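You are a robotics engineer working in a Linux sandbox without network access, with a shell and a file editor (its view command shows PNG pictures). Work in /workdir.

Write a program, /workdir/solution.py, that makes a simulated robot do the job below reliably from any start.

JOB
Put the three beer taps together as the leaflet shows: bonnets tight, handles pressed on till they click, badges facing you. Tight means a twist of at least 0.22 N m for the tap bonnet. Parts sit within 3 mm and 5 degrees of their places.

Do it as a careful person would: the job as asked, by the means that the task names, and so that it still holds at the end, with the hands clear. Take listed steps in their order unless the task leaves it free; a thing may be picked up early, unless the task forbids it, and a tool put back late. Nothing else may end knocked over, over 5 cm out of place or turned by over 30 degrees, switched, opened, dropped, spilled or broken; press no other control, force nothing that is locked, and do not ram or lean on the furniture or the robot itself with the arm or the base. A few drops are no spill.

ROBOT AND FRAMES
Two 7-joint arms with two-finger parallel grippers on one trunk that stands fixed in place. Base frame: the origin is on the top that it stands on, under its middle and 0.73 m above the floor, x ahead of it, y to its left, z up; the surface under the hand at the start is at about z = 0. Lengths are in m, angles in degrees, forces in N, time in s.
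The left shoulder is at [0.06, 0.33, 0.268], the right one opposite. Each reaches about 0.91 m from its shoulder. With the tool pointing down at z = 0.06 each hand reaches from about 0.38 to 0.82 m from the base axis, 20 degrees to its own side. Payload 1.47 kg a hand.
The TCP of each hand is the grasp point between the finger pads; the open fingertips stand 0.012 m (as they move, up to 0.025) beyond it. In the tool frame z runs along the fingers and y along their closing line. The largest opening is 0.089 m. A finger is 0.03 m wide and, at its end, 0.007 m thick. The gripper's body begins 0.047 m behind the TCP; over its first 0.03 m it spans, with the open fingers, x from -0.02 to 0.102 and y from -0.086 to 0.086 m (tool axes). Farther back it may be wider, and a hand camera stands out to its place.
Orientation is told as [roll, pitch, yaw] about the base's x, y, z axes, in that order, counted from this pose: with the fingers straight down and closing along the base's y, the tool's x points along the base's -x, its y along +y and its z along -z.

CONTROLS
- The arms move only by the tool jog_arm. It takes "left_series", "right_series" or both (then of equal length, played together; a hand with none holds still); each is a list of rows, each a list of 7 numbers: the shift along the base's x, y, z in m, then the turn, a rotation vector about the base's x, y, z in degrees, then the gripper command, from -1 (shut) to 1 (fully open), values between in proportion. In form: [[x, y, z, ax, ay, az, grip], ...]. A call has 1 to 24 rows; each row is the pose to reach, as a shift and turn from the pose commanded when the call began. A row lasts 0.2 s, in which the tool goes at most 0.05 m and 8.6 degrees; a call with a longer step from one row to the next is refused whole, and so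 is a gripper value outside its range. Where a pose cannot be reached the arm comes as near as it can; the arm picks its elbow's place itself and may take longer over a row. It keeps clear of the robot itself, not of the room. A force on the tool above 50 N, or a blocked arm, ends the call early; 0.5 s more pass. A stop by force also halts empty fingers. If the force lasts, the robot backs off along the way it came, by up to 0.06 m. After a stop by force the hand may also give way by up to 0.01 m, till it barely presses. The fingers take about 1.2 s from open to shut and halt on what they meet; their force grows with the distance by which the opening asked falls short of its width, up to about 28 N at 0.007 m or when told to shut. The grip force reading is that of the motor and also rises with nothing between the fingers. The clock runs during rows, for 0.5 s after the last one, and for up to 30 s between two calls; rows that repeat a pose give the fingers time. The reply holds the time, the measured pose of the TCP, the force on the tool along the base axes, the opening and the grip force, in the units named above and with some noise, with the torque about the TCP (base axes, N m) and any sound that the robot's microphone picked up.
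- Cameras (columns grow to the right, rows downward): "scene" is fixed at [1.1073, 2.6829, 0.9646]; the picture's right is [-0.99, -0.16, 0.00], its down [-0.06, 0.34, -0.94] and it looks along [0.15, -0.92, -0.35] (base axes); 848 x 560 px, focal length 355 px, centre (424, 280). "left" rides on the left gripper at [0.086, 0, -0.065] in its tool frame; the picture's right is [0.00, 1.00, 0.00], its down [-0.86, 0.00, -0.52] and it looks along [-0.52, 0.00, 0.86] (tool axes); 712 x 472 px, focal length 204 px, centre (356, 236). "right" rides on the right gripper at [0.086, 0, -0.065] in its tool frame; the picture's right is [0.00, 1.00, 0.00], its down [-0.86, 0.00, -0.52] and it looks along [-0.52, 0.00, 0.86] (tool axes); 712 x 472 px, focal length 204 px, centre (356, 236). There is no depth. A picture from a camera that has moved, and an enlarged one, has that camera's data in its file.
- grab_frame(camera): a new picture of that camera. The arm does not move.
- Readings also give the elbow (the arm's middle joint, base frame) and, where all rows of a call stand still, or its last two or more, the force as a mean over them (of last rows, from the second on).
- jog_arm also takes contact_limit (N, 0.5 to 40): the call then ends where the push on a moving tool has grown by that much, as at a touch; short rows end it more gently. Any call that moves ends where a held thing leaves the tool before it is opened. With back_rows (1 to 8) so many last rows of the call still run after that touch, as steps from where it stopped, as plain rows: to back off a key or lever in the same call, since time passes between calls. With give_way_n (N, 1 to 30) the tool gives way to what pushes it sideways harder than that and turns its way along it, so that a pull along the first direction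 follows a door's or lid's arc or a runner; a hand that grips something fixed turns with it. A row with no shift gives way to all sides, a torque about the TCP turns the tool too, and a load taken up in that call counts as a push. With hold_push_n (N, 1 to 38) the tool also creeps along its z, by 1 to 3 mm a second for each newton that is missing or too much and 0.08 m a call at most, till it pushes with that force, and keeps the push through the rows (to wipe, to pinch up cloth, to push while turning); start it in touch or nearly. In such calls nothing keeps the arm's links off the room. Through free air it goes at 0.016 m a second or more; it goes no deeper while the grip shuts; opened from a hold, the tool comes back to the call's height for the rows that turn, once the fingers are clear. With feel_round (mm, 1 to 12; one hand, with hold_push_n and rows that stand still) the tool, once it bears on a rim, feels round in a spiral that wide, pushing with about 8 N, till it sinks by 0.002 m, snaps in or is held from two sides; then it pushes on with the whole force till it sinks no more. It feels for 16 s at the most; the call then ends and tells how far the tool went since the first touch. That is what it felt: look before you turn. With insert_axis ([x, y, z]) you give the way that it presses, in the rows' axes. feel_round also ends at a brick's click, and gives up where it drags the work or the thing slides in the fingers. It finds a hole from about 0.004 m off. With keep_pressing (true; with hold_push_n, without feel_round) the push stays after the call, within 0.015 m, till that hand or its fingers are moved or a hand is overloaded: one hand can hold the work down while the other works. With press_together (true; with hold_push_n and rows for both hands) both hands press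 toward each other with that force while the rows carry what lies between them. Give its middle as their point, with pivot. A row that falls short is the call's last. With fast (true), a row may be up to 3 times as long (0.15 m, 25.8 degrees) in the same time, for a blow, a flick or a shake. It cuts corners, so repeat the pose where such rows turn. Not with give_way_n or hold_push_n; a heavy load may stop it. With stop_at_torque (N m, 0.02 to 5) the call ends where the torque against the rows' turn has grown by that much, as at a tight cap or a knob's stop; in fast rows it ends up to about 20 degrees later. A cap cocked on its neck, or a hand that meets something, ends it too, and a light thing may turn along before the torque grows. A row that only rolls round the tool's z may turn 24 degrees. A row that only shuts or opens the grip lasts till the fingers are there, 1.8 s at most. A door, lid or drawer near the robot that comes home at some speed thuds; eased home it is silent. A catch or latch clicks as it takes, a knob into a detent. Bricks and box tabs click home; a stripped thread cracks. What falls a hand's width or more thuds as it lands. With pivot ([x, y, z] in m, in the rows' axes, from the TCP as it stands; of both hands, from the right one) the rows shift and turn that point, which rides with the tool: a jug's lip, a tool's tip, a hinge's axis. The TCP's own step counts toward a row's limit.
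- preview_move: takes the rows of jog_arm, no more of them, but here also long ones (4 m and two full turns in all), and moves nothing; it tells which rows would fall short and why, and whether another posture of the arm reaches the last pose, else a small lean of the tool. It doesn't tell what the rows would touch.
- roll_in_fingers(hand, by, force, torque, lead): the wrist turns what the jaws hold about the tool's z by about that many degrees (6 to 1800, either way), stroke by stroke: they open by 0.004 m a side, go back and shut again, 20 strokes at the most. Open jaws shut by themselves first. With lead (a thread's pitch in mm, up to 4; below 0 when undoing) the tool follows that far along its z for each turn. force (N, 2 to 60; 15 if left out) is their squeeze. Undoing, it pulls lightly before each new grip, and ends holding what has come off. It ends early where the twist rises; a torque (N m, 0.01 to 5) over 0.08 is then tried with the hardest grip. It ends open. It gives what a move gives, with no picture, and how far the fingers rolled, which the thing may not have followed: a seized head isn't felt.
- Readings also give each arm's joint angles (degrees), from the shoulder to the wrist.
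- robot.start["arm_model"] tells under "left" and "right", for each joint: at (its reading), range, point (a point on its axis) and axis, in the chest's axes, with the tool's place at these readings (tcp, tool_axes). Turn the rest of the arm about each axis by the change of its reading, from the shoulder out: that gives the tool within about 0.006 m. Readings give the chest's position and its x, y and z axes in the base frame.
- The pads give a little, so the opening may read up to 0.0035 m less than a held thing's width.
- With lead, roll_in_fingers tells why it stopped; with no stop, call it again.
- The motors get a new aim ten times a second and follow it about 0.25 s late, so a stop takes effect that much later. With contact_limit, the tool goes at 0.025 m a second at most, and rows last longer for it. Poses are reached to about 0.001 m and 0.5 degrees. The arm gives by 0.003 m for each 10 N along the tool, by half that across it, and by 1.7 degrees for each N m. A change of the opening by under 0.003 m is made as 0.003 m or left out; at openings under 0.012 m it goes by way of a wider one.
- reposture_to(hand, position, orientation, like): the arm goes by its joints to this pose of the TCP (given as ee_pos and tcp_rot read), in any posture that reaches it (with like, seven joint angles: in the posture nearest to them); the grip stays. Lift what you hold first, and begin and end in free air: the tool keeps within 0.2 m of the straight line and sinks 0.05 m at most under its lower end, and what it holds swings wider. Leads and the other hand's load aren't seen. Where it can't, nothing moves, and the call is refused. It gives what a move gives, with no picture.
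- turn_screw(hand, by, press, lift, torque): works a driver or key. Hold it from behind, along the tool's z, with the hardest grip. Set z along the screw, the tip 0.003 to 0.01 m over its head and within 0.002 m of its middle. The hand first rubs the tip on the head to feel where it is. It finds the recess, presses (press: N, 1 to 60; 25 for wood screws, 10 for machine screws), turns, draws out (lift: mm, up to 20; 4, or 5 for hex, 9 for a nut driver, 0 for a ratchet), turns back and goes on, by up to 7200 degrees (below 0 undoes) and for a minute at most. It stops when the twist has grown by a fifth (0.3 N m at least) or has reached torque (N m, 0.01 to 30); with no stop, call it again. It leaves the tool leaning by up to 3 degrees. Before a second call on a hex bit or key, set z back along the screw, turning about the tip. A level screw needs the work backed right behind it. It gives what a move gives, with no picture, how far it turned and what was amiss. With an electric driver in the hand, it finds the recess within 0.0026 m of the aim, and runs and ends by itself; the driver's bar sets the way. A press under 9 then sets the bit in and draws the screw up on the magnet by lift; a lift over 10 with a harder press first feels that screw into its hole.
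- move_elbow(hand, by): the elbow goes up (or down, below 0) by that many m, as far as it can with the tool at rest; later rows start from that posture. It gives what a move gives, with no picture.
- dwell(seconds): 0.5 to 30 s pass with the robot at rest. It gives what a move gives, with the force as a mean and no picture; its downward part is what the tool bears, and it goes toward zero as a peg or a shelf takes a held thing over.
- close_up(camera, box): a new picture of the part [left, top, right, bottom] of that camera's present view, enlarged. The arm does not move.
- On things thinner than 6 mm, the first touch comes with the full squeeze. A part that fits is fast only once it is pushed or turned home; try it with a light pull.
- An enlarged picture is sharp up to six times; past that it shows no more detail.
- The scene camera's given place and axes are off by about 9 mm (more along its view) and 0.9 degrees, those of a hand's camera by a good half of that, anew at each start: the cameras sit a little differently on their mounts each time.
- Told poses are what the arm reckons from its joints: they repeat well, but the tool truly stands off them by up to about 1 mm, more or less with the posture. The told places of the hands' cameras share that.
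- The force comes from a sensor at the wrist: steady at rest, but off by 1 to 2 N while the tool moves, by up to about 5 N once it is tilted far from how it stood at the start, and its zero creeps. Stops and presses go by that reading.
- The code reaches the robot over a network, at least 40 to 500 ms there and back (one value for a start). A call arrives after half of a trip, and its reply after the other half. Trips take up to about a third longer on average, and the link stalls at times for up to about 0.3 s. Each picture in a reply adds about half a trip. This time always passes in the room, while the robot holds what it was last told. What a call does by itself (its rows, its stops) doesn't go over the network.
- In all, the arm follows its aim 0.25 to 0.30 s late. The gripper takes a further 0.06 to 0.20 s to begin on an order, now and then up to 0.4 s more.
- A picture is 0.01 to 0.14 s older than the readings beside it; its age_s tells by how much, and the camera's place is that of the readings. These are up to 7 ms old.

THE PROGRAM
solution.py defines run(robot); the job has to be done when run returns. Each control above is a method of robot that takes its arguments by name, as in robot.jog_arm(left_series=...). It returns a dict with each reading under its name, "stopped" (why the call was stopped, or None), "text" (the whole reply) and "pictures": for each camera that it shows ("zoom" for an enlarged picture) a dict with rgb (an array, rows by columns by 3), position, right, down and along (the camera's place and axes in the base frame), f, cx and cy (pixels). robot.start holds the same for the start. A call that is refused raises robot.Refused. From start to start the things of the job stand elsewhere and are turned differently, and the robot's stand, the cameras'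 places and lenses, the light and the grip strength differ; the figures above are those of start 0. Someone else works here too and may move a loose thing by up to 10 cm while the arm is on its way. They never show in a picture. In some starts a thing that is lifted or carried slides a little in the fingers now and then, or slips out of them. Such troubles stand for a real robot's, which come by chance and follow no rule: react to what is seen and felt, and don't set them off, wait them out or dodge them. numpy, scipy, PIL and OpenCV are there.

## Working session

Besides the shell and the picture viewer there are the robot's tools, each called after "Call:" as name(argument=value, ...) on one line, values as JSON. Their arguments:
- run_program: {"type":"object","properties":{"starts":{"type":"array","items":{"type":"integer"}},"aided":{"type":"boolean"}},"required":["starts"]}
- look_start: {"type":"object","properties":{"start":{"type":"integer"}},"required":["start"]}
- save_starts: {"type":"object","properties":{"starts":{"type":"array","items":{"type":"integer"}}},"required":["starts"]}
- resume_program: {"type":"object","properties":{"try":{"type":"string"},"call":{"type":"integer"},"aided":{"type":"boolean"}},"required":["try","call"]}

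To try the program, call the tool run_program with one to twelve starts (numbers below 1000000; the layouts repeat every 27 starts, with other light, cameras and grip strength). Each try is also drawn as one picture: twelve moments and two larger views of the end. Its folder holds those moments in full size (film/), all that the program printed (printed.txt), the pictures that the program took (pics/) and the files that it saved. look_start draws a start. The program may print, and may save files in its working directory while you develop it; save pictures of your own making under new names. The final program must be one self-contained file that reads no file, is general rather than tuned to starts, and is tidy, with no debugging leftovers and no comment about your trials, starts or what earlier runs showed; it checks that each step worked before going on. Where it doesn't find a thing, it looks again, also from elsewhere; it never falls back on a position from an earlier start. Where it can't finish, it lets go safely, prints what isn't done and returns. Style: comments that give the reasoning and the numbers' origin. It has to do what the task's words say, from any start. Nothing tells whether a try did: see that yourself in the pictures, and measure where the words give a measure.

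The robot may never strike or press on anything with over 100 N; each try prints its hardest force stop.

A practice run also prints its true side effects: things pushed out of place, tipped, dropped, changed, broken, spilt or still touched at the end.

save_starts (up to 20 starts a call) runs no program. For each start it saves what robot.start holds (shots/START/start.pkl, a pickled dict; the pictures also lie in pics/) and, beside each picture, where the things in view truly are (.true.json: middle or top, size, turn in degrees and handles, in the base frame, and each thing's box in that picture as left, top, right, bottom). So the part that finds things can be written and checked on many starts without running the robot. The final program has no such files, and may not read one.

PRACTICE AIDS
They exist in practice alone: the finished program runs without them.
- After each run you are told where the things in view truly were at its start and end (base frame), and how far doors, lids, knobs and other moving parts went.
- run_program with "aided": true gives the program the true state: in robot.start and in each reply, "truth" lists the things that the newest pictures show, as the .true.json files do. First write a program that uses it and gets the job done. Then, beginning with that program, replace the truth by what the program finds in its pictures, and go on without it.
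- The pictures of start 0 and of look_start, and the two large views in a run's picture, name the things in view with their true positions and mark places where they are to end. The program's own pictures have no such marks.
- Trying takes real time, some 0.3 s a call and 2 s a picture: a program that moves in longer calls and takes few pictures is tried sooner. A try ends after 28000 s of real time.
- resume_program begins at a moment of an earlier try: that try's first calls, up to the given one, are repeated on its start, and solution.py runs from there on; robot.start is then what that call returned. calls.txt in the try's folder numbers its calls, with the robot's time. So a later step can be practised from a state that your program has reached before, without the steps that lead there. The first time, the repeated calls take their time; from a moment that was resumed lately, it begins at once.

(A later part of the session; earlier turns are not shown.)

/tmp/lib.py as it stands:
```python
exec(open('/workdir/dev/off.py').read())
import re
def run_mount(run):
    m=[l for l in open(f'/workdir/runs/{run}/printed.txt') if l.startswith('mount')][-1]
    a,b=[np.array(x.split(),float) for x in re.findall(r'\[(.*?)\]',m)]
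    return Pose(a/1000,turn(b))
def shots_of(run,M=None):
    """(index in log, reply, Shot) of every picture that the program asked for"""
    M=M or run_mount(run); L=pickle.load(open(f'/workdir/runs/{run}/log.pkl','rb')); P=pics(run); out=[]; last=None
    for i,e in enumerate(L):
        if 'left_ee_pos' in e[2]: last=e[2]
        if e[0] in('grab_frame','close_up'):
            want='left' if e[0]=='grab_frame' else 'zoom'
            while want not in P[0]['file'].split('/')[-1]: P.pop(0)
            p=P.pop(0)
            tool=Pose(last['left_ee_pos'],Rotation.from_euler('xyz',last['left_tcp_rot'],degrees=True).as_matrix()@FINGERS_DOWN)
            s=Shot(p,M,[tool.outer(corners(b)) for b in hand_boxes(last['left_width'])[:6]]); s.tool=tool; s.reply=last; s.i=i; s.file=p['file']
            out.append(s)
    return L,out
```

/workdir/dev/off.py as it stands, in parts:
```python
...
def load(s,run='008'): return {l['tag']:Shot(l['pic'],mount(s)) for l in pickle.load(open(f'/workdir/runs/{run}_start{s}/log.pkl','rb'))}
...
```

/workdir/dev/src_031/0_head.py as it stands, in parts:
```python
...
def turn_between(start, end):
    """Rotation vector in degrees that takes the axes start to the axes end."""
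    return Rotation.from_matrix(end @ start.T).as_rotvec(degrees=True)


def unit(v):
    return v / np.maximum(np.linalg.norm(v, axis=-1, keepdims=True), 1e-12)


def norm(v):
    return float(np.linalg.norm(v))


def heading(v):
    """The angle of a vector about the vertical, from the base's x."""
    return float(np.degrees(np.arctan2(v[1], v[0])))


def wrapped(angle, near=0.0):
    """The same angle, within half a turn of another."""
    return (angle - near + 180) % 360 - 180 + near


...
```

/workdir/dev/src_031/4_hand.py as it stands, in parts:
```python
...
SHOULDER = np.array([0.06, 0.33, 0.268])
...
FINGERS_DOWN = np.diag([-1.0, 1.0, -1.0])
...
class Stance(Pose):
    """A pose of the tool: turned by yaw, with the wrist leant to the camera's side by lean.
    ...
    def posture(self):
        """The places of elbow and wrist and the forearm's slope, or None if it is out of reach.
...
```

```bash
cd /workdir; ls runs/031_start55/film; cat dev/lib.py | head -60; cat > /tmp/elb.py <<'E'
exec(open('/workdir/dev/lib.py').read())
import glob
rows=[]
for f in sorted(glob.glob('/workdir/runs/0[12-3]*/log.pkl')):
    try: L=[e for e in pickle.load(open(f,'rb')) if e[0]!='dev']
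    except Exception as e: continue
    for i,(n,kw,r) in enumerate(L,1):
        if 'left_elbow' in r:
            bad='outside' in (r.get('stopped') or '')
            rows.append([int(f.split('/')[-2][:3]),bad,*r['left_elbow'],*r['left_joint angles'],*r['left_ee_pos'],*r['left_tcp_rot']])
            if bad: print(f.split('/')[-2],i,r['left_elbow'],r['left_joint angles'],r['stopped'][:90])
A=np.array(rows,float); np.save('/tmp/elb.npy',A); print(A.shape)
B=A[(A[:,2]<-0.11)&(A[:,1]==0)]
B=B[np.argsort(B[:,4])]
np.set_printoptions(precision=3,suppress=True,linewidth=200)
print(len(B)); print(B[:25,:12])
E
python3 /tmp/elb.py
```

```text
00_0s.png
01_18s.png
02_30s.png
03_71s.png
04_83s.png
05_103s.png
06_118s.png
07_142s.png
08_165s.png
09_195s.png
10_218s.png
11_244s.png
exec(open('/workdir/dev/off.py').read())
import re
_src=open('/workdir/dev/devtail.py').read(); exec(_src[_src.index('def _plain'):_src.index('def _save')])
def run_mount(run):
    m=[l for l in open(f'/workdir/runs/{run}/printed.txt') if l.startswith('mount')][-1]
    a,b=[np.array(x.split(),float) for x in re.findall(r'\[(.*?)\]',m)]
    return Pose(a/1000,turn(b))
def refs(run):
    """the log, and for every picture that the program asked for a light reference"""
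    M=_plain(run_mount(run)); L=pickle.load(open(f'/workdir/runs/{run}/log.pkl','rb')); out=[]; last=None
    P=[f for f in sorted(glob.glob(f'/workdir/runs/{run}/pics/*.png'),key=lambda f:(int(f.split('/')[-1].split('_')[0]),f)) if not f.split('/')[-1].startswith('000') and 'scene' not in f.split('/')[-1]]
    for i,e in enumerate(L):
        if 'left_ee_pos' in e[2]: last=e[2]
        if e[0] in('grab_frame','close_up'):
            want='left' if e[0]=='grab_frame' else 'zoom'
            while want not in P[0].split('/')[-1]: P.pop(0)
            out.append(dict(i=i,file=P.pop(0),M=M,pos=last['left_ee_pos'],rot=last['left_tcp_rot'],width=last['left_width']))
    return L,out
def shot(r):
    j=json.load(open(r['file'][:-3]+'json')); j['rgb']=cv2.imread(r['file'])[...,::-1]
    tool=Pose(r['pos'],Rotation.from_euler('xyz',r['rot'],degrees=True).as_matrix()@FINGERS_DOWN)
    M=r['M'] if isinstance(r['M'],Pose) else _rich(r['M'])
    s=Shot(j,M,[tool.outer(corners(b)) for b in hand_boxes(r['width'])[:6]]); s.tool=tool; return s
def case(name): return _rich(pickle.load(open(f'/workdir/data/{name}.pkl','rb')))
def cases(): return sorted([f.split('/')[-1][:-4] for f in glob.glob('/workdir/data/*_*.pkl')],key=lambda n:tuple(map(int,n.split('_'))))
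024_start3 509 [0.023, 0.4879, 0.518] [60.0, -27.4, -116.1, 105.4, -26.9, 64.8, -24.3] stopped in row 5 (left hand): the arm was blocked (upper arm on something outside); the co
024_start3 513 [0.0251, 0.487, 0.5188] [60.4, -27.0, -116.2, 105.8, -27.5, 64.3, -23.3] stopped in row 2 (left hand): the arm was blocked (upper arm on something outside); the co
024_start3 517 [0.0239, 0.4869, 0.5179] [60.1, -27.1, -115.8, 105.7, -27.3, 64.1, -23.4] stopped in row 2 (left hand): the arm was blocked (upper arm on something outside); the co
024_start3 520 [0.0241, 0.4872, 0.5189] [60.1, -27.1, -115.7, 105.7, -27.3, 64.2, -23.5] stopped in row 2 (left hand): the arm was blocked (upper arm on something outside); the co
024_start3 521 [0.0241, 0.4872, 0.5189] [60.1, -27.1, -115.6, 105.7, -27.3, 64.3, -23.3] stopped in row 2 (left hand): the arm was blocked (upper arm on something outside); the co
024_start3 525 [0.0242, 0.4869, 0.5191] [60.0, -27.1, -115.3, 105.8, -27.4, 64.2, -23.1] stopped in row 2 (left hand): the arm was blocked (upper arm on something outside); the co
024_start3 529 [0.024, 0.487, 0.5191] [59.9, -27.1, -115.3, 105.7, -27.5, 64.2, -22.8] stopped in row 2 (left hand): the arm was blocked (upper arm on something outside); the co
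024_start3 533 [0.0241, 0.4871, 0.5179] [60.0, -27.3, -115.3, 105.4, -27.4, 64.5, -22.5] stopped in row 2 (left hand): the arm was blocked (upper arm on something outside); the co
024_start3 537 [0.0241, 0.4869, 0.5179] [60.0, -27.2, -115.2, 105.4, -27.4, 64.5, -22.2] stopped in row 2 (left hand): the arm was blocked (upper arm on something outside); the co
024_start3 540 [0.024, 0.4879, 0.5181] [60.2, -27.5, -115.2, 104.9, -27.4, 65.3, -22.4] stopped in row 2 (left hand): the arm was blocked (upper arm on something outside); the co
024_start3 541 [0.024, 0.4879, 0.5181] [60.2, -27.5, -115.0, 104.5, -27.2, 66.0, -22.4] stopped in row 1 (left hand): the arm was blocked (upper arm on something outside); the co
024_start3 544 [0.024, 0.4879, 0.5181] [60.2, -27.4, -115.0, 104.5, -27.2, 66.0, -22.4] stopped in row 1 (left hand): the arm was blocked (upper arm on something outside); the co
024_start3 545 [0.0251, 0.4881, 0.5179] [60.2, -27.4, -114.9, 104.6, -27.2, 66.0, -22.3] stopped in row 2 (left hand): the arm was blocked (upper arm on something outside); the co
024_start3 549 [0.025, 0.4869, 0.5179] [60.1, -27.3, -114.8, 104.6, -27.2, 66.1, -22.1] stopped in row 2 (left hand): the arm was blocked (upper arm on something outside); the co
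024_start3 553 [0.0238, 0.4882, 0.5181] [60.1, -27.4, -114.9, 104.6, -27.2, 65.8, -20.7] stopped in row 2 (left hand): the arm was blocked (upper arm on something outside); the co
024_start3 557 [0.0238, 0.4882, 0.5181] [60.1, -27.5, -114.9, 104.6, -27.3, 65.8, -20.5] stopped in row 2 (left hand): the arm was blocked (upper arm on something outside); the co
024_start3 561 [0.024, 0.488, 0.5179] [60.3, -27.6, -114.9, 104.5, -27.4, 65.8, -20.0] stopped in row 2 (left hand): the arm was blocked (upper arm on something outside); the co
024_start3 565 [0.024, 0.488, 0.5179] [60.2, -27.5, -114.6, 104.5, -27.5, 65.9, -19.8] stopped in row 2 (left hand): the arm was blocked (upper arm on something outside); the co
024_start3 569 [0.025, 0.4881, 0.5181] [60.3, -27.6, -114.7, 104.3, -27.5, 66.2, -18.9] stopped in row 2 (left hand): the arm was blocked (upper arm on something outside); the co
024_start3 573 [0.025, 0.4881, 0.5181] [60.3, -27.6, -114.5, 104.2, -27.7, 66.5, -18.4] stopped in row 2 (left hand): the arm was blocked (upper arm on something outside); the co
024_start3 577 [0.025, 0.488, 0.518] [60.3, -27.6, -114.3, 104.6, -27.6, 65.8, -16.4] stopped in row 3 (left hand): the arm was blocked (upper arm on something outside); the co
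024_start3 581 [0.0309, 0.4771, 0.5252] [60.1, -24.7, -113.9, 108.4, -25.6, 63.4, -6.7] stopped in row 3 (left hand): the arm was blocked (upper arm on something outside); the co
024_start3 585 [0.031, 0.4759, 0.5261] [60.1, -24.5, -114.1, 108.8, -25.0, 63.3, -4.6] stopped in row 2 (left hand): the arm was blocked (upper arm on something outside); the co
024_start3 593 [0.036, 0.468, 0.531] [59.9, -22.5, -113.6, 111.4, -23.6, 61.7, 1.2] stopped in row 1 (left hand): the arm was blocked (upper arm on something outside); the co
024_start3 596 [0.036, 0.468, 0.531] [59.9, -22.5, -113.6, 111.4, -23.6, 61.7, 1.2] stopped in row 2 (left hand): the arm was blocked (upper arm on something outside); the co
024_start3 597 [0.036, 0.468, 0.531] [59.9, -22.4, -113.5, 111.5, -23.6, 61.7, 1.2] stopped in row 2 (left hand): the arm was blocked (upper arm on something outside); the co
024_start3 600 [0.036, 0.468, 0.531] [59.9, -22.4, -113.5, 111.5, -23.5, 61.7, 1.2] stopped in row 2 (left hand): the arm was blocked (upper arm on something outside); the co
024_start3 601 [0.036, 0.468, 0.531] [59.9, -22.4, -113.5, 111.5, -23.5, 61.7, 1.2] stopped in row 2 (left hand): the arm was blocked (upper arm on something outside); the co
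024_start3 605 [0.153, 0.2681, 0.544] [59.6, 23.7, -111.1, 136.3, 25.8, 55.1, 7.6] stopped in row 6 (left hand): the arm was blocked (upper arm on something outside); the co
024_start3 608 [0.153, 0.2681, 0.544] [59.6, 23.7, -111.2, 136.3, 25.8, 55.2, 7.6] stopped in row 2 (left hand): the arm was blocked (upper arm on something outside); the co
024_start3 609 [0.1527, 0.2672, 0.544] [59.7, 24.0, -111.3, 136.5, 26.0, 55.2, 7.3] stopped in row 2 (left hand): the arm was blocked (upper arm on something outside); the co
024_start3 612 [0.153, 0.2679, 0.544] [59.7, 23.8, -111.6, 136.4, 26.1, 55.5, 7.0] stopped in row 2 (left hand): the arm was blocked (upper arm on something outside); the co
024_start3 613 [0.154, 0.2669, 0.5431] [59.7, 24.0, -111.3, 136.4, 26.4, 55.6, 7.8] stopped in row 2 (left hand): the arm was blocked (upper arm on something outside); the co
031_start55 152 [-0.1338, 0.1849, 0.442] [-40.2, -64.0, -16.1, 178.6, -6.6, 62.4, 105.4] stopped in row 7 (left hand): the arm was blocked (forearm on something outside); the comm
(26988, 18)
88
[[  31.       0.      -0.134    0.185    0.441  -40.6    -64.1    -17.3    178.7     -6.5     62.4    104.4  ]
 [  31.       0.      -0.146    0.204    0.442  -35.8    -63.6    -20.     179.7     -8.9     65.8   -102.4  ]
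 [  31.       0.      -0.143    0.2      0.443  -36.7    -63.6    -18.8    179.7     -7.8     65.8   -103.3  ]
 [  31.       0.      -0.138    0.195    0.444  -38.     -63.4    -17.1    180.      -6.3     65.5   -104.3  ]
 [  31.       0.      -0.14     0.197    0.444  -37.5    -63.5    -17.8    179.9     -6.8     65.5   -104.   ]
 [  31.       0.      -0.136    0.194    0.446  -38.4    -62.9    -16.5    179.8     -5.5     65.4   -104.8  ]
 [  31.       0.      -0.124    0.181    0.449  -41.5    -62.5    -12.     180.      -1.4     65.3   -107.8  ]
 [  31.       0.      -0.12     0.178    0.45   -42.5    -62.3    -10.8    179.9     -0.2     65.1   -109.1  ]
 [  31.       0.      -0.135    0.199    0.45   -36.2    -62.2    -10.1    146.3      0.4     92.2    109.   ]
 [  31.       0.      -0.116    0.175    0.451  -43.5    -62.      -9.9    179.7      0.9     65.5   -110.1  ]
 [  31.       0.      -0.113    0.172    0.452  -44.2    -61.9     -8.2    179.7      2.4     65.4   -110.8  ]
 [  31.       0.      -0.113    0.173    0.452  -44.2    -61.8     -8.2    179.8      2.4     65.3   -110.7  ]
 [  24.       0.      -0.159    0.253    0.455  -25.7    -60.     -28.7    168.6    -26.3     69.9    -11.4  ]
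 [  28.       0.      -0.132    0.218    0.466  -33.4    -58.3    -13.1    177.1      6.9     70.1     59.2  ]
 [  28.       0.      -0.114    0.199    0.471  -38.5    -57.1     -6.3    176.8     12.7     70.5     54.7  ]
 [  24.       0.      -0.146    0.275    0.475  -21.3    -54.8    -26.1    150.8    -21.1     81.9     56.3  ]
 [  24.       0.      -0.147    0.274    0.475  -21.3    -54.9    -26.2    151.     -21.2     81.7     56.3  ]
 [  24.       0.      -0.15     0.302    0.478  -12.7    -54.6    -21.5    156.7    -18.1     76.4    -21.5  ]
 [  24.       0.      -0.148    0.3      0.479  -13.4    -54.2    -21.     156.6    -17.6     76.3    -21.9  ]
 [  31.       0.      -0.144    0.291    0.481  -15.7    -53.7    -19.4    157.     -16.2     75.5    -23.1  ]
 [  24.       0.      -0.13     0.25     0.483  -28.3    -53.1    -21.5    151.7    -17.5     79.8     51.6  ]
 [  24.       0.      -0.14     0.281    0.483  -21.3    -52.2    -30.7    154.     -24.8     75.3     55.6  ]
 [  26.       0.      -0.143    0.292    0.483  -15.4    -53.3    -19.5    156.2    -16.      76.     -22.8  ]
 [  24.       0.      -0.13     0.25     0.483  -28.3    -53.1    -21.5    151.7    -17.5     79.8     51.6  ]
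 [  24.       0.      -0.139    0.28     0.484  -21.7    -51.9    -31.3    155.7    -25.5     73.2     55.7  ]]
```

View /workdir/runs/031_start55/film.png

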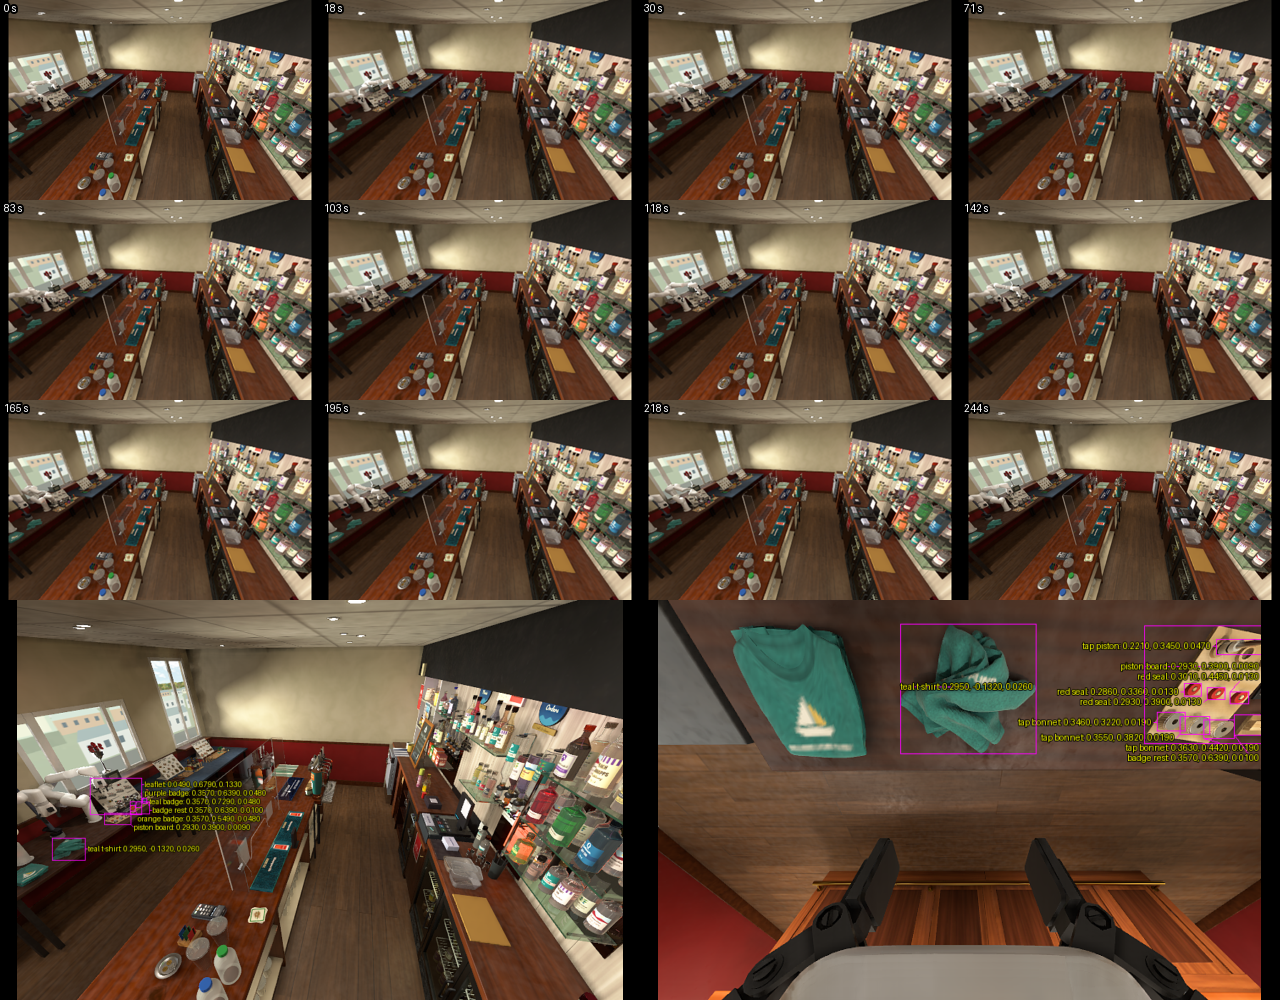

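```bash
cd /workdir; cat > /tmp/elb2.py <<'E'
exec(open('/workdir/dev/lib.py').read())
A=np.load('/tmp/elb.npy'); A=A[A[:,0]>=26]
np.set_printoptions(precision=3,suppress=True,linewidth=200)
out=[]
for r in A:
    ax=Rotation.from_euler('xyz',r[15:18],degrees=True).as_matrix()@FINGERS_DOWN
    yaw=heading(ax[:,1])-90; 
    lean=np.degrees(np.arctan2(-ax[2,0],-ax[2,2]))
    s=Stance(r[12:15],wrapped(yaw,-150),lean)
    if norm(turn_between(s.axes,ax))>5: s=Stance(r[12:15],wrapped(yaw,-150),-lean)
    if s.posture is None: continue
    out.append([*r[:12],*s.posture[0],s.yaw,s.lean,*s.place])
O=np.array(out); print(len(O))
B=O[np.argsort(O[:,4])]
print(B[:40:2][:,[0,1,2,3,4,5,6,7,8,12,13,14,15,16,17,18,19]])
N=O[(O[:,0]==26)|(O[:,0]==28)|(O[:,0]==27)]
print('normal flow: lowest true elbow z with x<0', np.sort(N[N[:,2]<0][:,4])[:30]); print('model', np.sort(N[N[:,12]<0][:,14])[:30])
print(np.percentile(O[O[:,2]<-0.05][:,4]-O[O[:,2]<-0.05][:,14],[0,1,10,50,90,100]))
E
python3 /tmp/elb2.py
```

```text
23863
[[  31.       0.       0.199    0.578    0.356  -59.2     62.8     -8.      54.5      0.188    0.584    0.358 -148.534   -9.8      0.407    0.978    0.037]
 [  28.       0.       0.197    0.579    0.357  -59.9     62.6     -6.8     54.5      0.188    0.584    0.358 -147.551   -9.8      0.405    0.979    0.038]
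 [  28.       0.       0.197    0.578    0.358  -59.8     62.4     -6.9     54.9      0.187    0.584    0.359 -148.082  -10.1      0.406    0.979    0.038]
 [  28.       0.       0.198    0.578    0.359  -59.7     62.1     -6.9     55.5      0.187    0.583    0.36  -148.182  -10.1      0.406    0.978    0.038]
 [  29.       0.       0.189    0.582    0.359  -62.8     62.      -1.      55.1      0.187    0.583    0.36  -147.9     -9.9      0.406    0.979    0.04 ]
 [  29.       0.       0.188    0.583    0.359  -62.9     62.      -0.9     55.       0.187    0.583    0.36  -148.4     -9.9      0.405    0.979    0.04 ]
 [  29.       0.       0.189    0.582    0.36   -62.7     61.8     -1.      55.7      0.187    0.583    0.361 -147.9     -9.9      0.406    0.978    0.039]
 [  29.       0.       0.189    0.582    0.361  -62.8     61.7     -1.      55.2      0.187    0.583    0.361 -147.9     -9.9      0.406    0.979    0.042]
 [  29.       0.       0.19     0.578    0.368  -56.6     61.8    -32.6     53.8      0.144    0.593    0.38   -73.     -19.9      0.257    1.07     0.113]
 [  28.       0.       0.195    0.574    0.371  -59.7     59.7     -7.1     54.8      0.185    0.58     0.372 -148.083  -10.       0.406    0.979    0.069]
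 [  29.       0.       0.187    0.578    0.372  -62.7     59.4     -1.2     54.8      0.185    0.579    0.372 -147.9    -10.       0.406    0.979    0.07 ]
 [  31.       0.       0.192    0.576    0.372  -61.9     59.3      0.6     60.3      0.192    0.575    0.374  -75.229   34.901    0.419    0.794    0.033]
 [  31.       0.       0.191    0.576    0.374  -62.1     59.       0.8     60.8      0.192    0.575    0.374  -75.185   35.       0.419    0.794    0.033]
 [  31.       0.       0.191    0.575    0.375  -62.1     58.9      0.8     60.8      0.192    0.575    0.375  -75.243   35.       0.418    0.793    0.035]
 [  26.       0.       0.197    0.571    0.375  -58.5     58.9    -10.2     60.6      0.18     0.58     0.377 -130.975   -4.8      0.372    0.968    0.037]
 [  26.       0.       0.197    0.571    0.376  -58.4     58.8    -10.3     60.6      0.18     0.58     0.377 -130.975   -4.8      0.372    0.968    0.039]
 [  26.       0.       0.173    0.583    0.377  -64.      58.5    -10.2     60.2      0.156    0.589    0.379 -125.699    0.3      0.3      0.976    0.037]
 [  26.       0.       0.196    0.571    0.377  -58.7     58.6    -10.      61.2      0.18     0.579    0.379 -130.909   -5.2      0.371    0.968    0.037]
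 [  29.       0.       0.172    0.583    0.377  -62.4     58.9    -19.6     54.6      0.144    0.593    0.381  -73.134  -20.       0.258    1.069    0.113]
 [  29.       0.       0.075    0.606    0.378  -89.9     58.5     16.5     54.6      0.101    0.603    0.381 -133.166  -20.1      0.209    1.081    0.113]]
normal flow: lowest true elbow z with x<0 [0.466 0.468 0.471 0.471 0.471 0.474 0.474 0.483 0.486 0.486 0.486 0.489 0.49  0.491 0.492 0.494 0.494 0.494 0.495 0.495 0.495 0.495 0.495 0.495 0.495 0.495 0.496 0.496 0.496 0.496]
model [0.472 0.474 0.474 0.475 0.478 0.496 0.496 0.496 0.496 0.496 0.496 0.496 0.496 0.496 0.496 0.496 0.496 0.497 0.497 0.497 0.497 0.497 0.497 0.497 0.497 0.497 0.497 0.497 0.497 0.497]
[-0.028 -0.016 -0.01  -0.002 -0.001  0.002]
```

```bash
cd /workdir; python3 - <<'E'
import cv2
a=cv2.imread('runs/031_start55/film/11_244s.png'); b=cv2.imread('runs/031_start55/film/10_218s.png'); print(a.shape)
h,w=a.shape[:2]
f=lambda im: cv2.resize(im[int(h*.3):int(h*.62),0:int(w*.28)],None,fx=3.2*848/w,fy=3.2*848/w,interpolation=cv2.INTER_CUBIC)
cv2.imwrite('/tmp/v.png',cv2.hconcat([f(a),f(b)]))
E
ls runs/031_start55/pics | head -20
```

```text
(400, 640, 3)
000_left.json
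000_left.png
000_right.json
000_right.png
000_scene.json
000_scene.png
002_left.json
002_left.png
005_left.json
005_left.png
007_left.json
007_left.png
009_left.json
009_left.png
013_left.json
013_left.png
015_left.json
015_left.png
019_left.json
019_left.png
```

View /tmp/v.png

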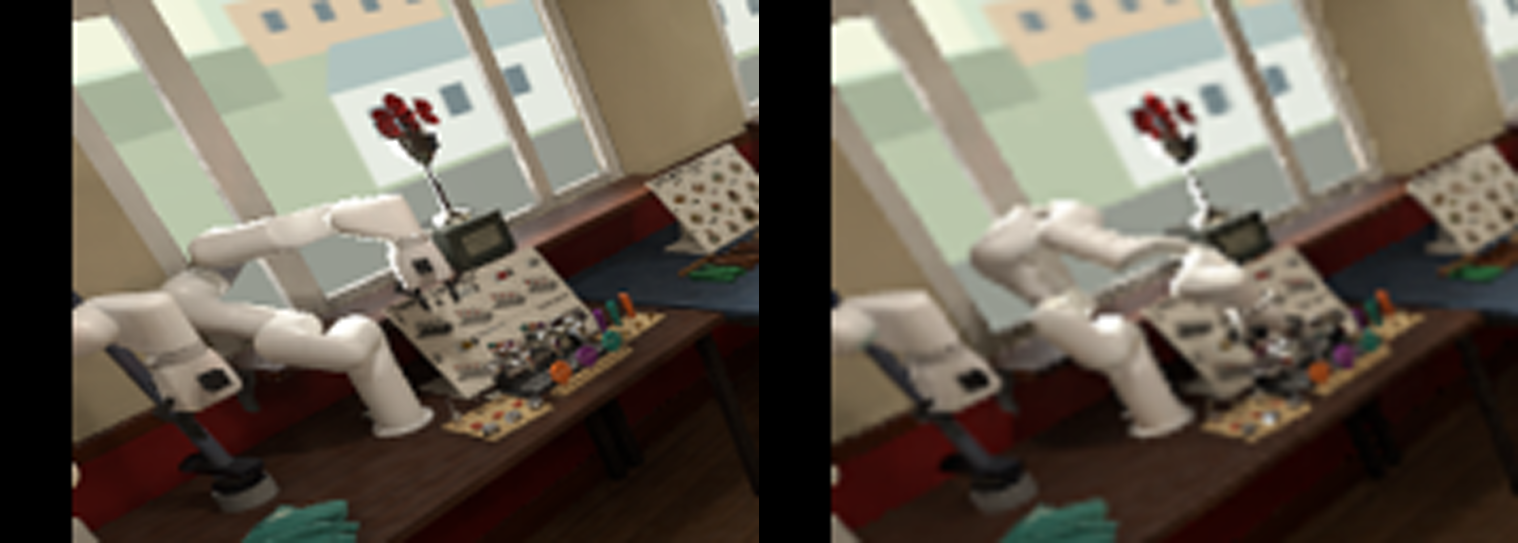

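```bash
cd /workdir; cat >> /tmp/elb2.py <<'E'
print('-----')
def side(e,place,lean,yaw):
    s=Stance(place,yaw,lean); out=unit((s.posture[1]-SHOULDER)*[1,1,0]); return out[1]
K=O[O[:,2]<-0.07]
oy=np.array([side(r[2:5],r[17:20],r[16],r[15]) for r in K])
m=K[:,12]-0.11*oy; t=K[:,2]-0.11*np.sin(np.radians(-K[:,5]))
idx=np.argsort(t)
for i in idx[:45]: print(int(K[i,0]),int(K[i,1]),'true',K[i,2:5],'%.3f'%t[i],'model',K[i,12:15],'%.3f'%m[i],'j',K[i,5:9],'st',K[i,15:20])
N=(K[:,0]<29)
print(np.sort(m[N])[:40]); print(np.sort(K[N,12])[:40])
E
python3 /tmp/elb2.py | sed -n '/-----/,$p'
```

```text
-----
31 0 true [-0.146  0.204  0.442] -0.210 model [-0.086  0.15   0.455] -0.172 j [-35.8 -63.6 -20.  179.7] st [-241.718  -10.1      0.192    0.435    0.111]
31 0 true [-0.143  0.2    0.443] -0.209 model [-0.086  0.15   0.455] -0.172 j [-36.7 -63.6 -18.8 179.7] st [-241.8    -10.2      0.192    0.435    0.112]
31 0 true [-0.14   0.197  0.444] -0.207 model [-0.086  0.15   0.455] -0.172 j [-37.5 -63.5 -17.8 179.9] st [-241.782  -10.1      0.192    0.435    0.111]
31 0 true [-0.138  0.195  0.444] -0.206 model [-0.087  0.15   0.454] -0.172 j [-38.  -63.4 -17.1 180. ] st [-241.6    -10.       0.192    0.435    0.111]
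31 0 true [-0.134  0.185  0.441] -0.206 model [-0.077  0.14   0.452] -0.166 j [-40.6 -64.1 -17.3 178.7] st [-29.8    10.      0.199   0.46    0.126]
31 1 true [-0.134  0.185  0.442] -0.205 model [-0.081  0.143  0.453] -0.169 j [-40.2 -64.  -16.1 178.6] st [-29.869   8.9     0.2     0.46    0.126]
31 0 true [-0.136  0.194  0.446] -0.204 model [-0.086  0.15   0.455] -0.172 j [-38.4 -62.9 -16.5 179.8] st [-241.618  -10.1      0.192    0.435    0.111]
31 0 true [-0.135  0.199  0.45 ] -0.200 model [-0.069  0.141  0.459] -0.160 j [-36.2 -62.2 -10.1 146.3] st [-29.883   9.9     0.2     0.459   0.321]
31 0 true [-0.124  0.181  0.449] -0.197 model [-0.087  0.149  0.454] -0.172 j [-41.5 -62.5 -12.  180. ] st [-241.6     -9.9      0.191    0.436    0.111]
31 0 true [-0.12   0.178  0.45 ] -0.194 model [-0.086  0.15   0.455] -0.172 j [-42.5 -62.3 -10.8 179.9] st [-241.783   -9.9      0.192    0.436    0.111]
28 0 true [-0.132  0.218  0.466] -0.193 model [-0.095  0.178  0.472] -0.172 j [-33.4 -58.3 -13.1 177.1] st [-78.466  19.9     0.21    0.387   0.121]
31 0 true [-0.116  0.175  0.451] -0.191 model [-0.085  0.149  0.455] -0.171 j [-43.5 -62.   -9.9 179.7] st [-241.8    -10.2      0.191    0.436    0.112]
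31 0 true [-0.113  0.172  0.452] -0.190 model [-0.087  0.15   0.455] -0.172 j [-44.2 -61.9  -8.2 179.7] st [-241.917  -10.       0.192    0.435    0.112]
31 0 true [-0.113  0.173  0.452] -0.190 model [-0.087  0.15   0.455] -0.172 j [-44.2 -61.8  -8.2 179.8] st [-241.717  -10.       0.192    0.435    0.112]
28 0 true [-0.114  0.199  0.471] -0.182 model [-0.094  0.18   0.474] -0.171 j [-38.5 -57.1  -6.3 176.8] st [-78.332  19.8     0.212   0.387   0.121]
31 0 true [-0.103  0.188  0.472] -0.179 model [-0.071  0.163  0.478] -0.157 j [-43.4 -56.6  -9.9 176.7] st [-68.066  20.1     0.207   0.41    0.121]
31 0 true [-0.144  0.291  0.481] -0.174 model [-0.087  0.206  0.496] -0.158 j [-15.7 -53.7 -19.4 157. ] st [-179.799   -0.1      0.239    0.481    0.223]
26 0 true [-0.143  0.292  0.483] -0.172 model [-0.086  0.207  0.497] -0.157 j [-15.4 -53.3 -19.5 156.2] st [-179.3     -0.1      0.241    0.481    0.226]
28 0 true [-0.136  0.279  0.486] -0.172 model [-0.086  0.207  0.497] -0.157 j [-19.  -52.6 -16.8 157. ] st [-179.6     -0.1      0.24     0.481    0.222]
26 0 true [-0.136  0.279  0.486] -0.171 model [-0.087  0.207  0.496] -0.158 j [-18.7 -52.6 -16.8 156.7] st [-179.6     -0.1      0.24     0.48     0.224]
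26 0 true [-0.136  0.28   0.486] -0.171 model [-0.086  0.207  0.497] -0.157 j [-18.6 -52.5 -17.4 156.8] st [-180.      -0.1      0.24     0.482    0.222]
31 0 true [-0.083  0.16   0.467] -0.171 model [-0.     0.126  0.476] -0.106 j [-53.3 -57.9 -14.2 154.9] st [-89.6     0.2     0.12    0.534   0.25 ]
31 0 true [-0.14   0.289  0.484] -0.171 model [-0.087  0.209  0.497] -0.157 j [-16.3 -52.9 -18.6 156.4] st [-179.9     -0.       0.242    0.48     0.224]
31 0 true [-0.131  0.27   0.488] -0.171 model [-0.088  0.208  0.496] -0.158 j [-21.3 -52.1 -14.5 156.7] st [-180.201    0.2      0.24     0.479    0.225]
26 0 true [-0.128  0.264  0.489] -0.171 model [-0.087  0.207  0.496] -0.158 j [-22.9 -51.9 -13.8 157. ] st [-179.9     -0.       0.239    0.48     0.223]
26 0 true [-0.127  0.264  0.49 ] -0.170 model [-0.087  0.208  0.497] -0.157 j [-22.9 -51.6 -13.6 156.8] st [-179.7     -0.       0.241    0.48     0.224]
31 0 true [-0.093  0.185  0.479] -0.170 model [-0.077  0.173  0.481] -0.160 j [-44.3 -55.1  -3.6 161.4] st [-48.431  20.1     0.255   0.434   0.221]
31 0 true [-0.138  0.287  0.486] -0.170 model [-0.086  0.209  0.498] -0.156 j [-16.8 -52.5 -18.2 156.3] st [-179.5     -0.       0.242    0.48     0.224]
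28 0 true [-0.127  0.267  0.491] -0.169 model [-0.086  0.209  0.498] -0.156 j [-22.4 -51.4 -13.9 156.6] st [-179.9      0.2      0.241    0.481    0.224]
26 0 true [-0.122  0.257  0.492] -0.168 model [-0.086  0.208  0.497] -0.157 j [-25.  -51.2 -11.9 156.9] st [-179.5     -0.1      0.241    0.481    0.224]
31 0 true [-0.116  0.244  0.492] -0.168 model [-0.087  0.207  0.496] -0.157 j [-28.4 -51.2  -9.3 157.4] st [-179.7      0.       0.239    0.481    0.222]
31 0 true [-0.117  0.247  0.492] -0.168 model [-0.086  0.207  0.497] -0.157 j [-27.6 -51.1 -10.  157.1] st [-179.899   -0.2      0.241    0.481    0.224]
26 0 true [-0.115  0.246  0.494] -0.167 model [-0.086  0.208  0.497] -0.157 j [-28.3 -50.7  -9.4 156.6] st [-179.3     -0.       0.241    0.481    0.225]
31 0 true [-0.11   0.234  0.493] -0.167 model [-0.088  0.206  0.495] -0.159 j [-31.2 -51.1  -6.9 157.4] st [-179.9     -0.       0.239    0.479    0.223]
31 0 true [-0.117  0.251  0.494] -0.166 model [-0.087  0.209  0.497] -0.157 j [-26.8 -50.7 -10.5 156.6] st [-180.099    0.3      0.24     0.48     0.224]
31 0 true [-0.113  0.244  0.494] -0.166 model [-0.087  0.209  0.497] -0.157 j [-28.7 -50.5  -8.8 156.8] st [-179.8     -0.       0.242    0.48     0.224]
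28 0 true [-0.105  0.234  0.497] -0.165 model [-0.074  0.202  0.502] -0.150 j [-33.3 -49.7 -11.7 174.4] st [-85.7    24.8     0.215   0.378   0.119]
28 0 true [-0.107  0.232  0.494] -0.165 model [-0.087  0.207  0.496] -0.157 j [-32.  -50.7  -6.6 157.2] st [-179.9     -0.       0.239    0.481    0.223]
31 0 true [-0.112  0.244  0.495] -0.165 model [-0.086  0.209  0.498] -0.157 j [-28.9 -50.4  -8.7 156.6] st [-179.6      0.2      0.241    0.48     0.225]
31 0 true [-0.112  0.244  0.495] -0.165 model [-0.086  0.209  0.498] -0.156 j [-28.9 -50.4  -8.6 156.8] st [-179.4      0.1      0.242    0.481    0.224]
26 0 true [-0.108  0.236  0.495] -0.165 model [-0.087  0.208  0.497] -0.157 j [-31.1 -50.5  -6.8 156.7] st [-180.001    0.3      0.24     0.48     0.225]
28 0 true [-0.104  0.228  0.495] -0.164 model [-0.087  0.207  0.496] -0.158 j [-33.4 -50.5  -5.3 157.2] st [-179.6     -0.       0.24     0.48     0.223]
26 0 true [-0.073  0.154  0.468] -0.164 model [0.    0.125 0.476] -0.105 j [-55.9 -57.7 -12.8 155.4] st [-90.     -0.1     0.119   0.535   0.247]
31 0 true [-0.106  0.235  0.496] -0.164 model [-0.085  0.209  0.498] -0.156 j [-31.7 -50.1  -6.6 156.9] st [-179.6      0.1      0.241    0.482    0.224]
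31 0 true [-0.101  0.224  0.495] -0.163 model [-0.087  0.208  0.497] -0.157 j [-34.5 -50.4  -4.3 157.1] st [-180.1      0.1      0.24     0.48     0.223]
[-0.172 -0.171 -0.158 -0.158 -0.158 -0.158 -0.158 -0.158 -0.158 -0.158 -0.157 -0.157 -0.157 -0.157 -0.157 -0.157 -0.157 -0.157 -0.157 -0.157 -0.157 -0.157 -0.157 -0.157 -0.157 -0.157 -0.156 -0.156
 -0.156 -0.155 -0.15  -0.148 -0.142 -0.14  -0.139 -0.138 -0.138 -0.138 -0.138 -0.138]
[-0.1   -0.099 -0.097 -0.095 -0.095 -0.095 -0.095 -0.094 -0.094 -0.094 -0.094 -0.093 -0.093 -0.093 -0.093 -0.093 -0.093 -0.093 -0.093 -0.093 -0.093 -0.092 -0.092 -0.092 -0.092 -0.092 -0.092 -0.092
 -0.092 -0.092 -0.092 -0.091 -0.091 -0.091 -0.09  -0.09  -0.09  -0.09  -0.09  -0.09 ]
```

```bash
cd /workdir; grep -v -E "^   (fallen|print)|^last look|^held|^down|^seated|^check|^tap|^mount|truth-minus|^twist" runs/031_start57/printed.txt | cut -c1-200 | sed -n '20,110p'
```

```text
     truth piston board [0.259, 0.329, 0.009] tilt 0 yaw 121.0
===== piston right 181.7
   spot [194. 458.  14.] 178.2
identify piston [194. 458.  14.] [178.97 481.67   9.79] tilt 89 head 119 support 0.77 colour 1.00 4
     truth [0.179, 0.482, 0.009] tilt 88 yaw 28.0
turn over piston tilt 89 yaw -241 lean 35 -> 33 1 0.016000000000000007 [ 12.47 -22.6   36.86] to [422.09 398.49  31.48] -210.88305830443036
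grip piston yaw -241 lean 35 0.0156 0.016000000000000007 27.5 [-0.1 -0.5  0.5] [-25.5, -21.2, 18.3, 178.9, -41.2, 42.3, -34.0]
set down 4.517659346417329 [-0.2  0.   0.9] [1.6, 22.0, -2.8, 124.4, -17.9, 63.6, -19.8]
identify piston [392.28 415.56   8.56] [392.03 415.8    8.41] tilt 90 head 149 support 0.85 colour 1.00 4
     truth [0.392, 0.416, 0.008] tilt 90 yaw 59.0
turn over piston tilt 90 yaw -31 lean 35 -> -55 0 0.016000000000000007 [-22.23  13.11  36.86] to [418.25 406.43  27.66] -89.39337785706883
grip piston yaw -31 lean 35 0.0156 0.016000000000000007 28.4 [0.  0.  0.3] [-4.0, 0.9, -16.0, 158.1, 96.2, 26.6, 38.4]
set down 4.237086958130392 [-0.1 -0.1  1.5] [0.9, 21.6, 13.7, 138.8, -66.5, 66.3, 160.0]
identify piston [418.19 429.91  38.6 ] [418.36 430.2   38.88] tilt 0 head 157 support 0.87 colour 1.00 4
     truth [0.419, 0.43, 0.039] tilt 0 yaw -10.0
located piston None [418.86 429.97   1.36] moved [ 0.43 -0.2   0.98] tilt 0 0.96
grip piston yaw -179 lean 0 0.0088 0.0087 27.2 [0.1 0.2 0.3] [-8.5, -1.3, -7.2, 148.4, 0.3, 32.8, -15.0]
===== seal left 394.9
located seal None [287.62 281.45   8.88] moved [-0.3   0.02 -0.09] tilt 0 1.00
grip seal yaw -207 lean 0 0.022 0.0213 20.1 [-0.6  0.1  0. ] [4.6, -22.0, 10.7, 176.5, 9.1, 25.2, -20.8]
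===== seal middle 434.9
located seal None [260.11 328.46   9.94] moved [ 0.45 -0.11  0.95] tilt 0 1.00
grip seal yaw -195 lean 5 0.0212 0.0213 16.6 [0.  0.  0.1] [-5.2, -27.7, 9.4, 178.3, 5.9, 34.1, -17.4]
   HEARD ['heard: thud']
RELEASE at [266.12 524.25 169.83] share 0.39
seal of the middle tap: released for practice
     at [267.  580.4 235.8] 0.0328 call 343
     truth red seal [0.261, 0.55, 0.11] tilt 0 yaw 148.0
     truth red seal [0.268, 0.442, 0.005] tilt 0 yaw 128.0
     truth red seal [0.231, 0.376, 0.013] tilt 0 yaw 121.0
===== seal middle 462.4
   spot [268. 446.  14.] 61.7
identify seal [268. 446.  14.] [267.87 442.22   5.17] tilt 0 head 128 support 0.74 colour 0.61 4
     truth [0.268, 0.442, 0.005] tilt 0 yaw 128.0
located seal None [268.24 441.74   1.71] moved [ 0.37 -0.47  1.05] tilt 0 0.76
touch [-0. -0.  0.] [-0.6 -0.6  0.4]
seal of the middle tap: the fingers met something on their way to the seal
     at [268.3 441.4  53.9] 0.036 call 399
     truth red seal [0.261, 0.55, 0.11] tilt 0 yaw 148.0
     truth red seal [0.268, 0.442, 0.005] tilt 0 yaw 128.0
     truth red seal [0.231, 0.376, 0.013] tilt 0 yaw 121.0
===== seal middle 536.4
   ELBOW [-0.143, 0.2002, 0.443] [0.1918, 0.4353, 0.1119] [-36.7, -63.6, -18.8, 179.7, -7.8, 65.8, -103.3]
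located seal None [268.13 441.86   1.3 ] moved [-0.12  0.12 -0.41] tilt 0 0.90
touch [-0. -0.  0.] [-0.9 -0.5  1.1]
seal of the middle tap: the fingers met something on their way to the seal
     at [268.3 442.   53.4] 0.036 call 416
     truth red seal [0.261, 0.55, 0.11] tilt 0 yaw 148.0
     truth red seal [0.268, 0.442, 0.005] tilt 0 yaw 128.0
     truth red seal [0.231, 0.376, 0.013] tilt 0 yaw 121.0
===== seal middle 554.6
located seal None [268.08 442.08   0.8 ] moved [-0.04  0.22 -0.51] tilt 0 0.87
touch [0. 0. 0.] [-0.4 -0.1  0.3]
seal of the middle tap: the fingers met something on their way to the seal
     at [268.  441.9  52.7] 0.036 call 431
     truth red seal [0.261, 0.55, 0.11] tilt 0 yaw 148.0
     truth red seal [0.268, 0.442, 0.005] tilt 0 yaw 128.0
     truth red seal [0.231, 0.376, 0.013] tilt 0 yaw 121.0
===== seal middle 570.4
located seal None [268.05 442.02   1.01] moved [-0.04 -0.06  0.21] tilt 0 0.79
touch [0. 0. 0.] [-0.4 -0.6  0.6]
seal of the middle tap: the fingers met something on their way to the seal
     at [267.8 442.1  53.3] 0.036 call 446
     truth red seal [0.261, 0.55, 0.11] tilt 0 yaw 148.0
     truth red seal [0.268, 0.442, 0.005] tilt 0 yaw 128.0
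     truth red seal [0.231, 0.376, 0.013] tilt 0 yaw 121.0
===== seal middle 586.3
located seal None [268.07 441.83   1.41] moved [ 0.03 -0.19  0.4 ] tilt 0 0.88
touch [-0.  0.  0.] [-0.1 -0.4  0.4]
seal of the middle tap: the fingers met something on their way to the seal
     at [267.9 441.6  53.8] 0.036 call 461
     truth red seal [0.261, 0.55, 0.11] tilt 0 yaw 148.0
     truth red seal [0.268, 0.442, 0.005] tilt 0 yaw 128.0
     truth red seal [0.231, 0.376, 0.013] tilt 0 yaw 121.0
===== seal middle 602.6
located seal None [268.14 442.12   1.05] moved [ 0.07  0.28 -0.36] tilt 0 0.85
touch [-0. -0.  0.] [-0.2 -0.2  1. ]
seal of the middle tap: the fingers met something on their way to the seal
     at [268.4 441.8  52.7] 0.036 call 476
     truth red seal [0.261, 0.55, 0.11] tilt 0 yaw 148.0
     truth red seal [0.268, 0.442, 0.005] tilt 0 yaw 128.0
     truth red seal [0.231, 0.376, 0.013] tilt 0 yaw 121.0
===== seal middle 618.7
located seal None [268.01 442.19   0.98] moved [-0.12  0.08 -0.07] tilt 0 0.87
touch [-0.  0.  0.] [-0.9 -0.6  0.5]
seal of the middle tap: the fingers met something on their way to the seal
     at [267.9 441.9  52.7] 0.036 call 491
     truth red seal [0.261, 0.55, 0.11] tilt 0 yaw 148.0
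     truth red seal [0.268, 0.442, 0.005] tilt 0 yaw 128.0
     truth red seal [0.231, 0.376, 0.013] tilt 0 yaw 121.0
===== seal middle 635.2
```

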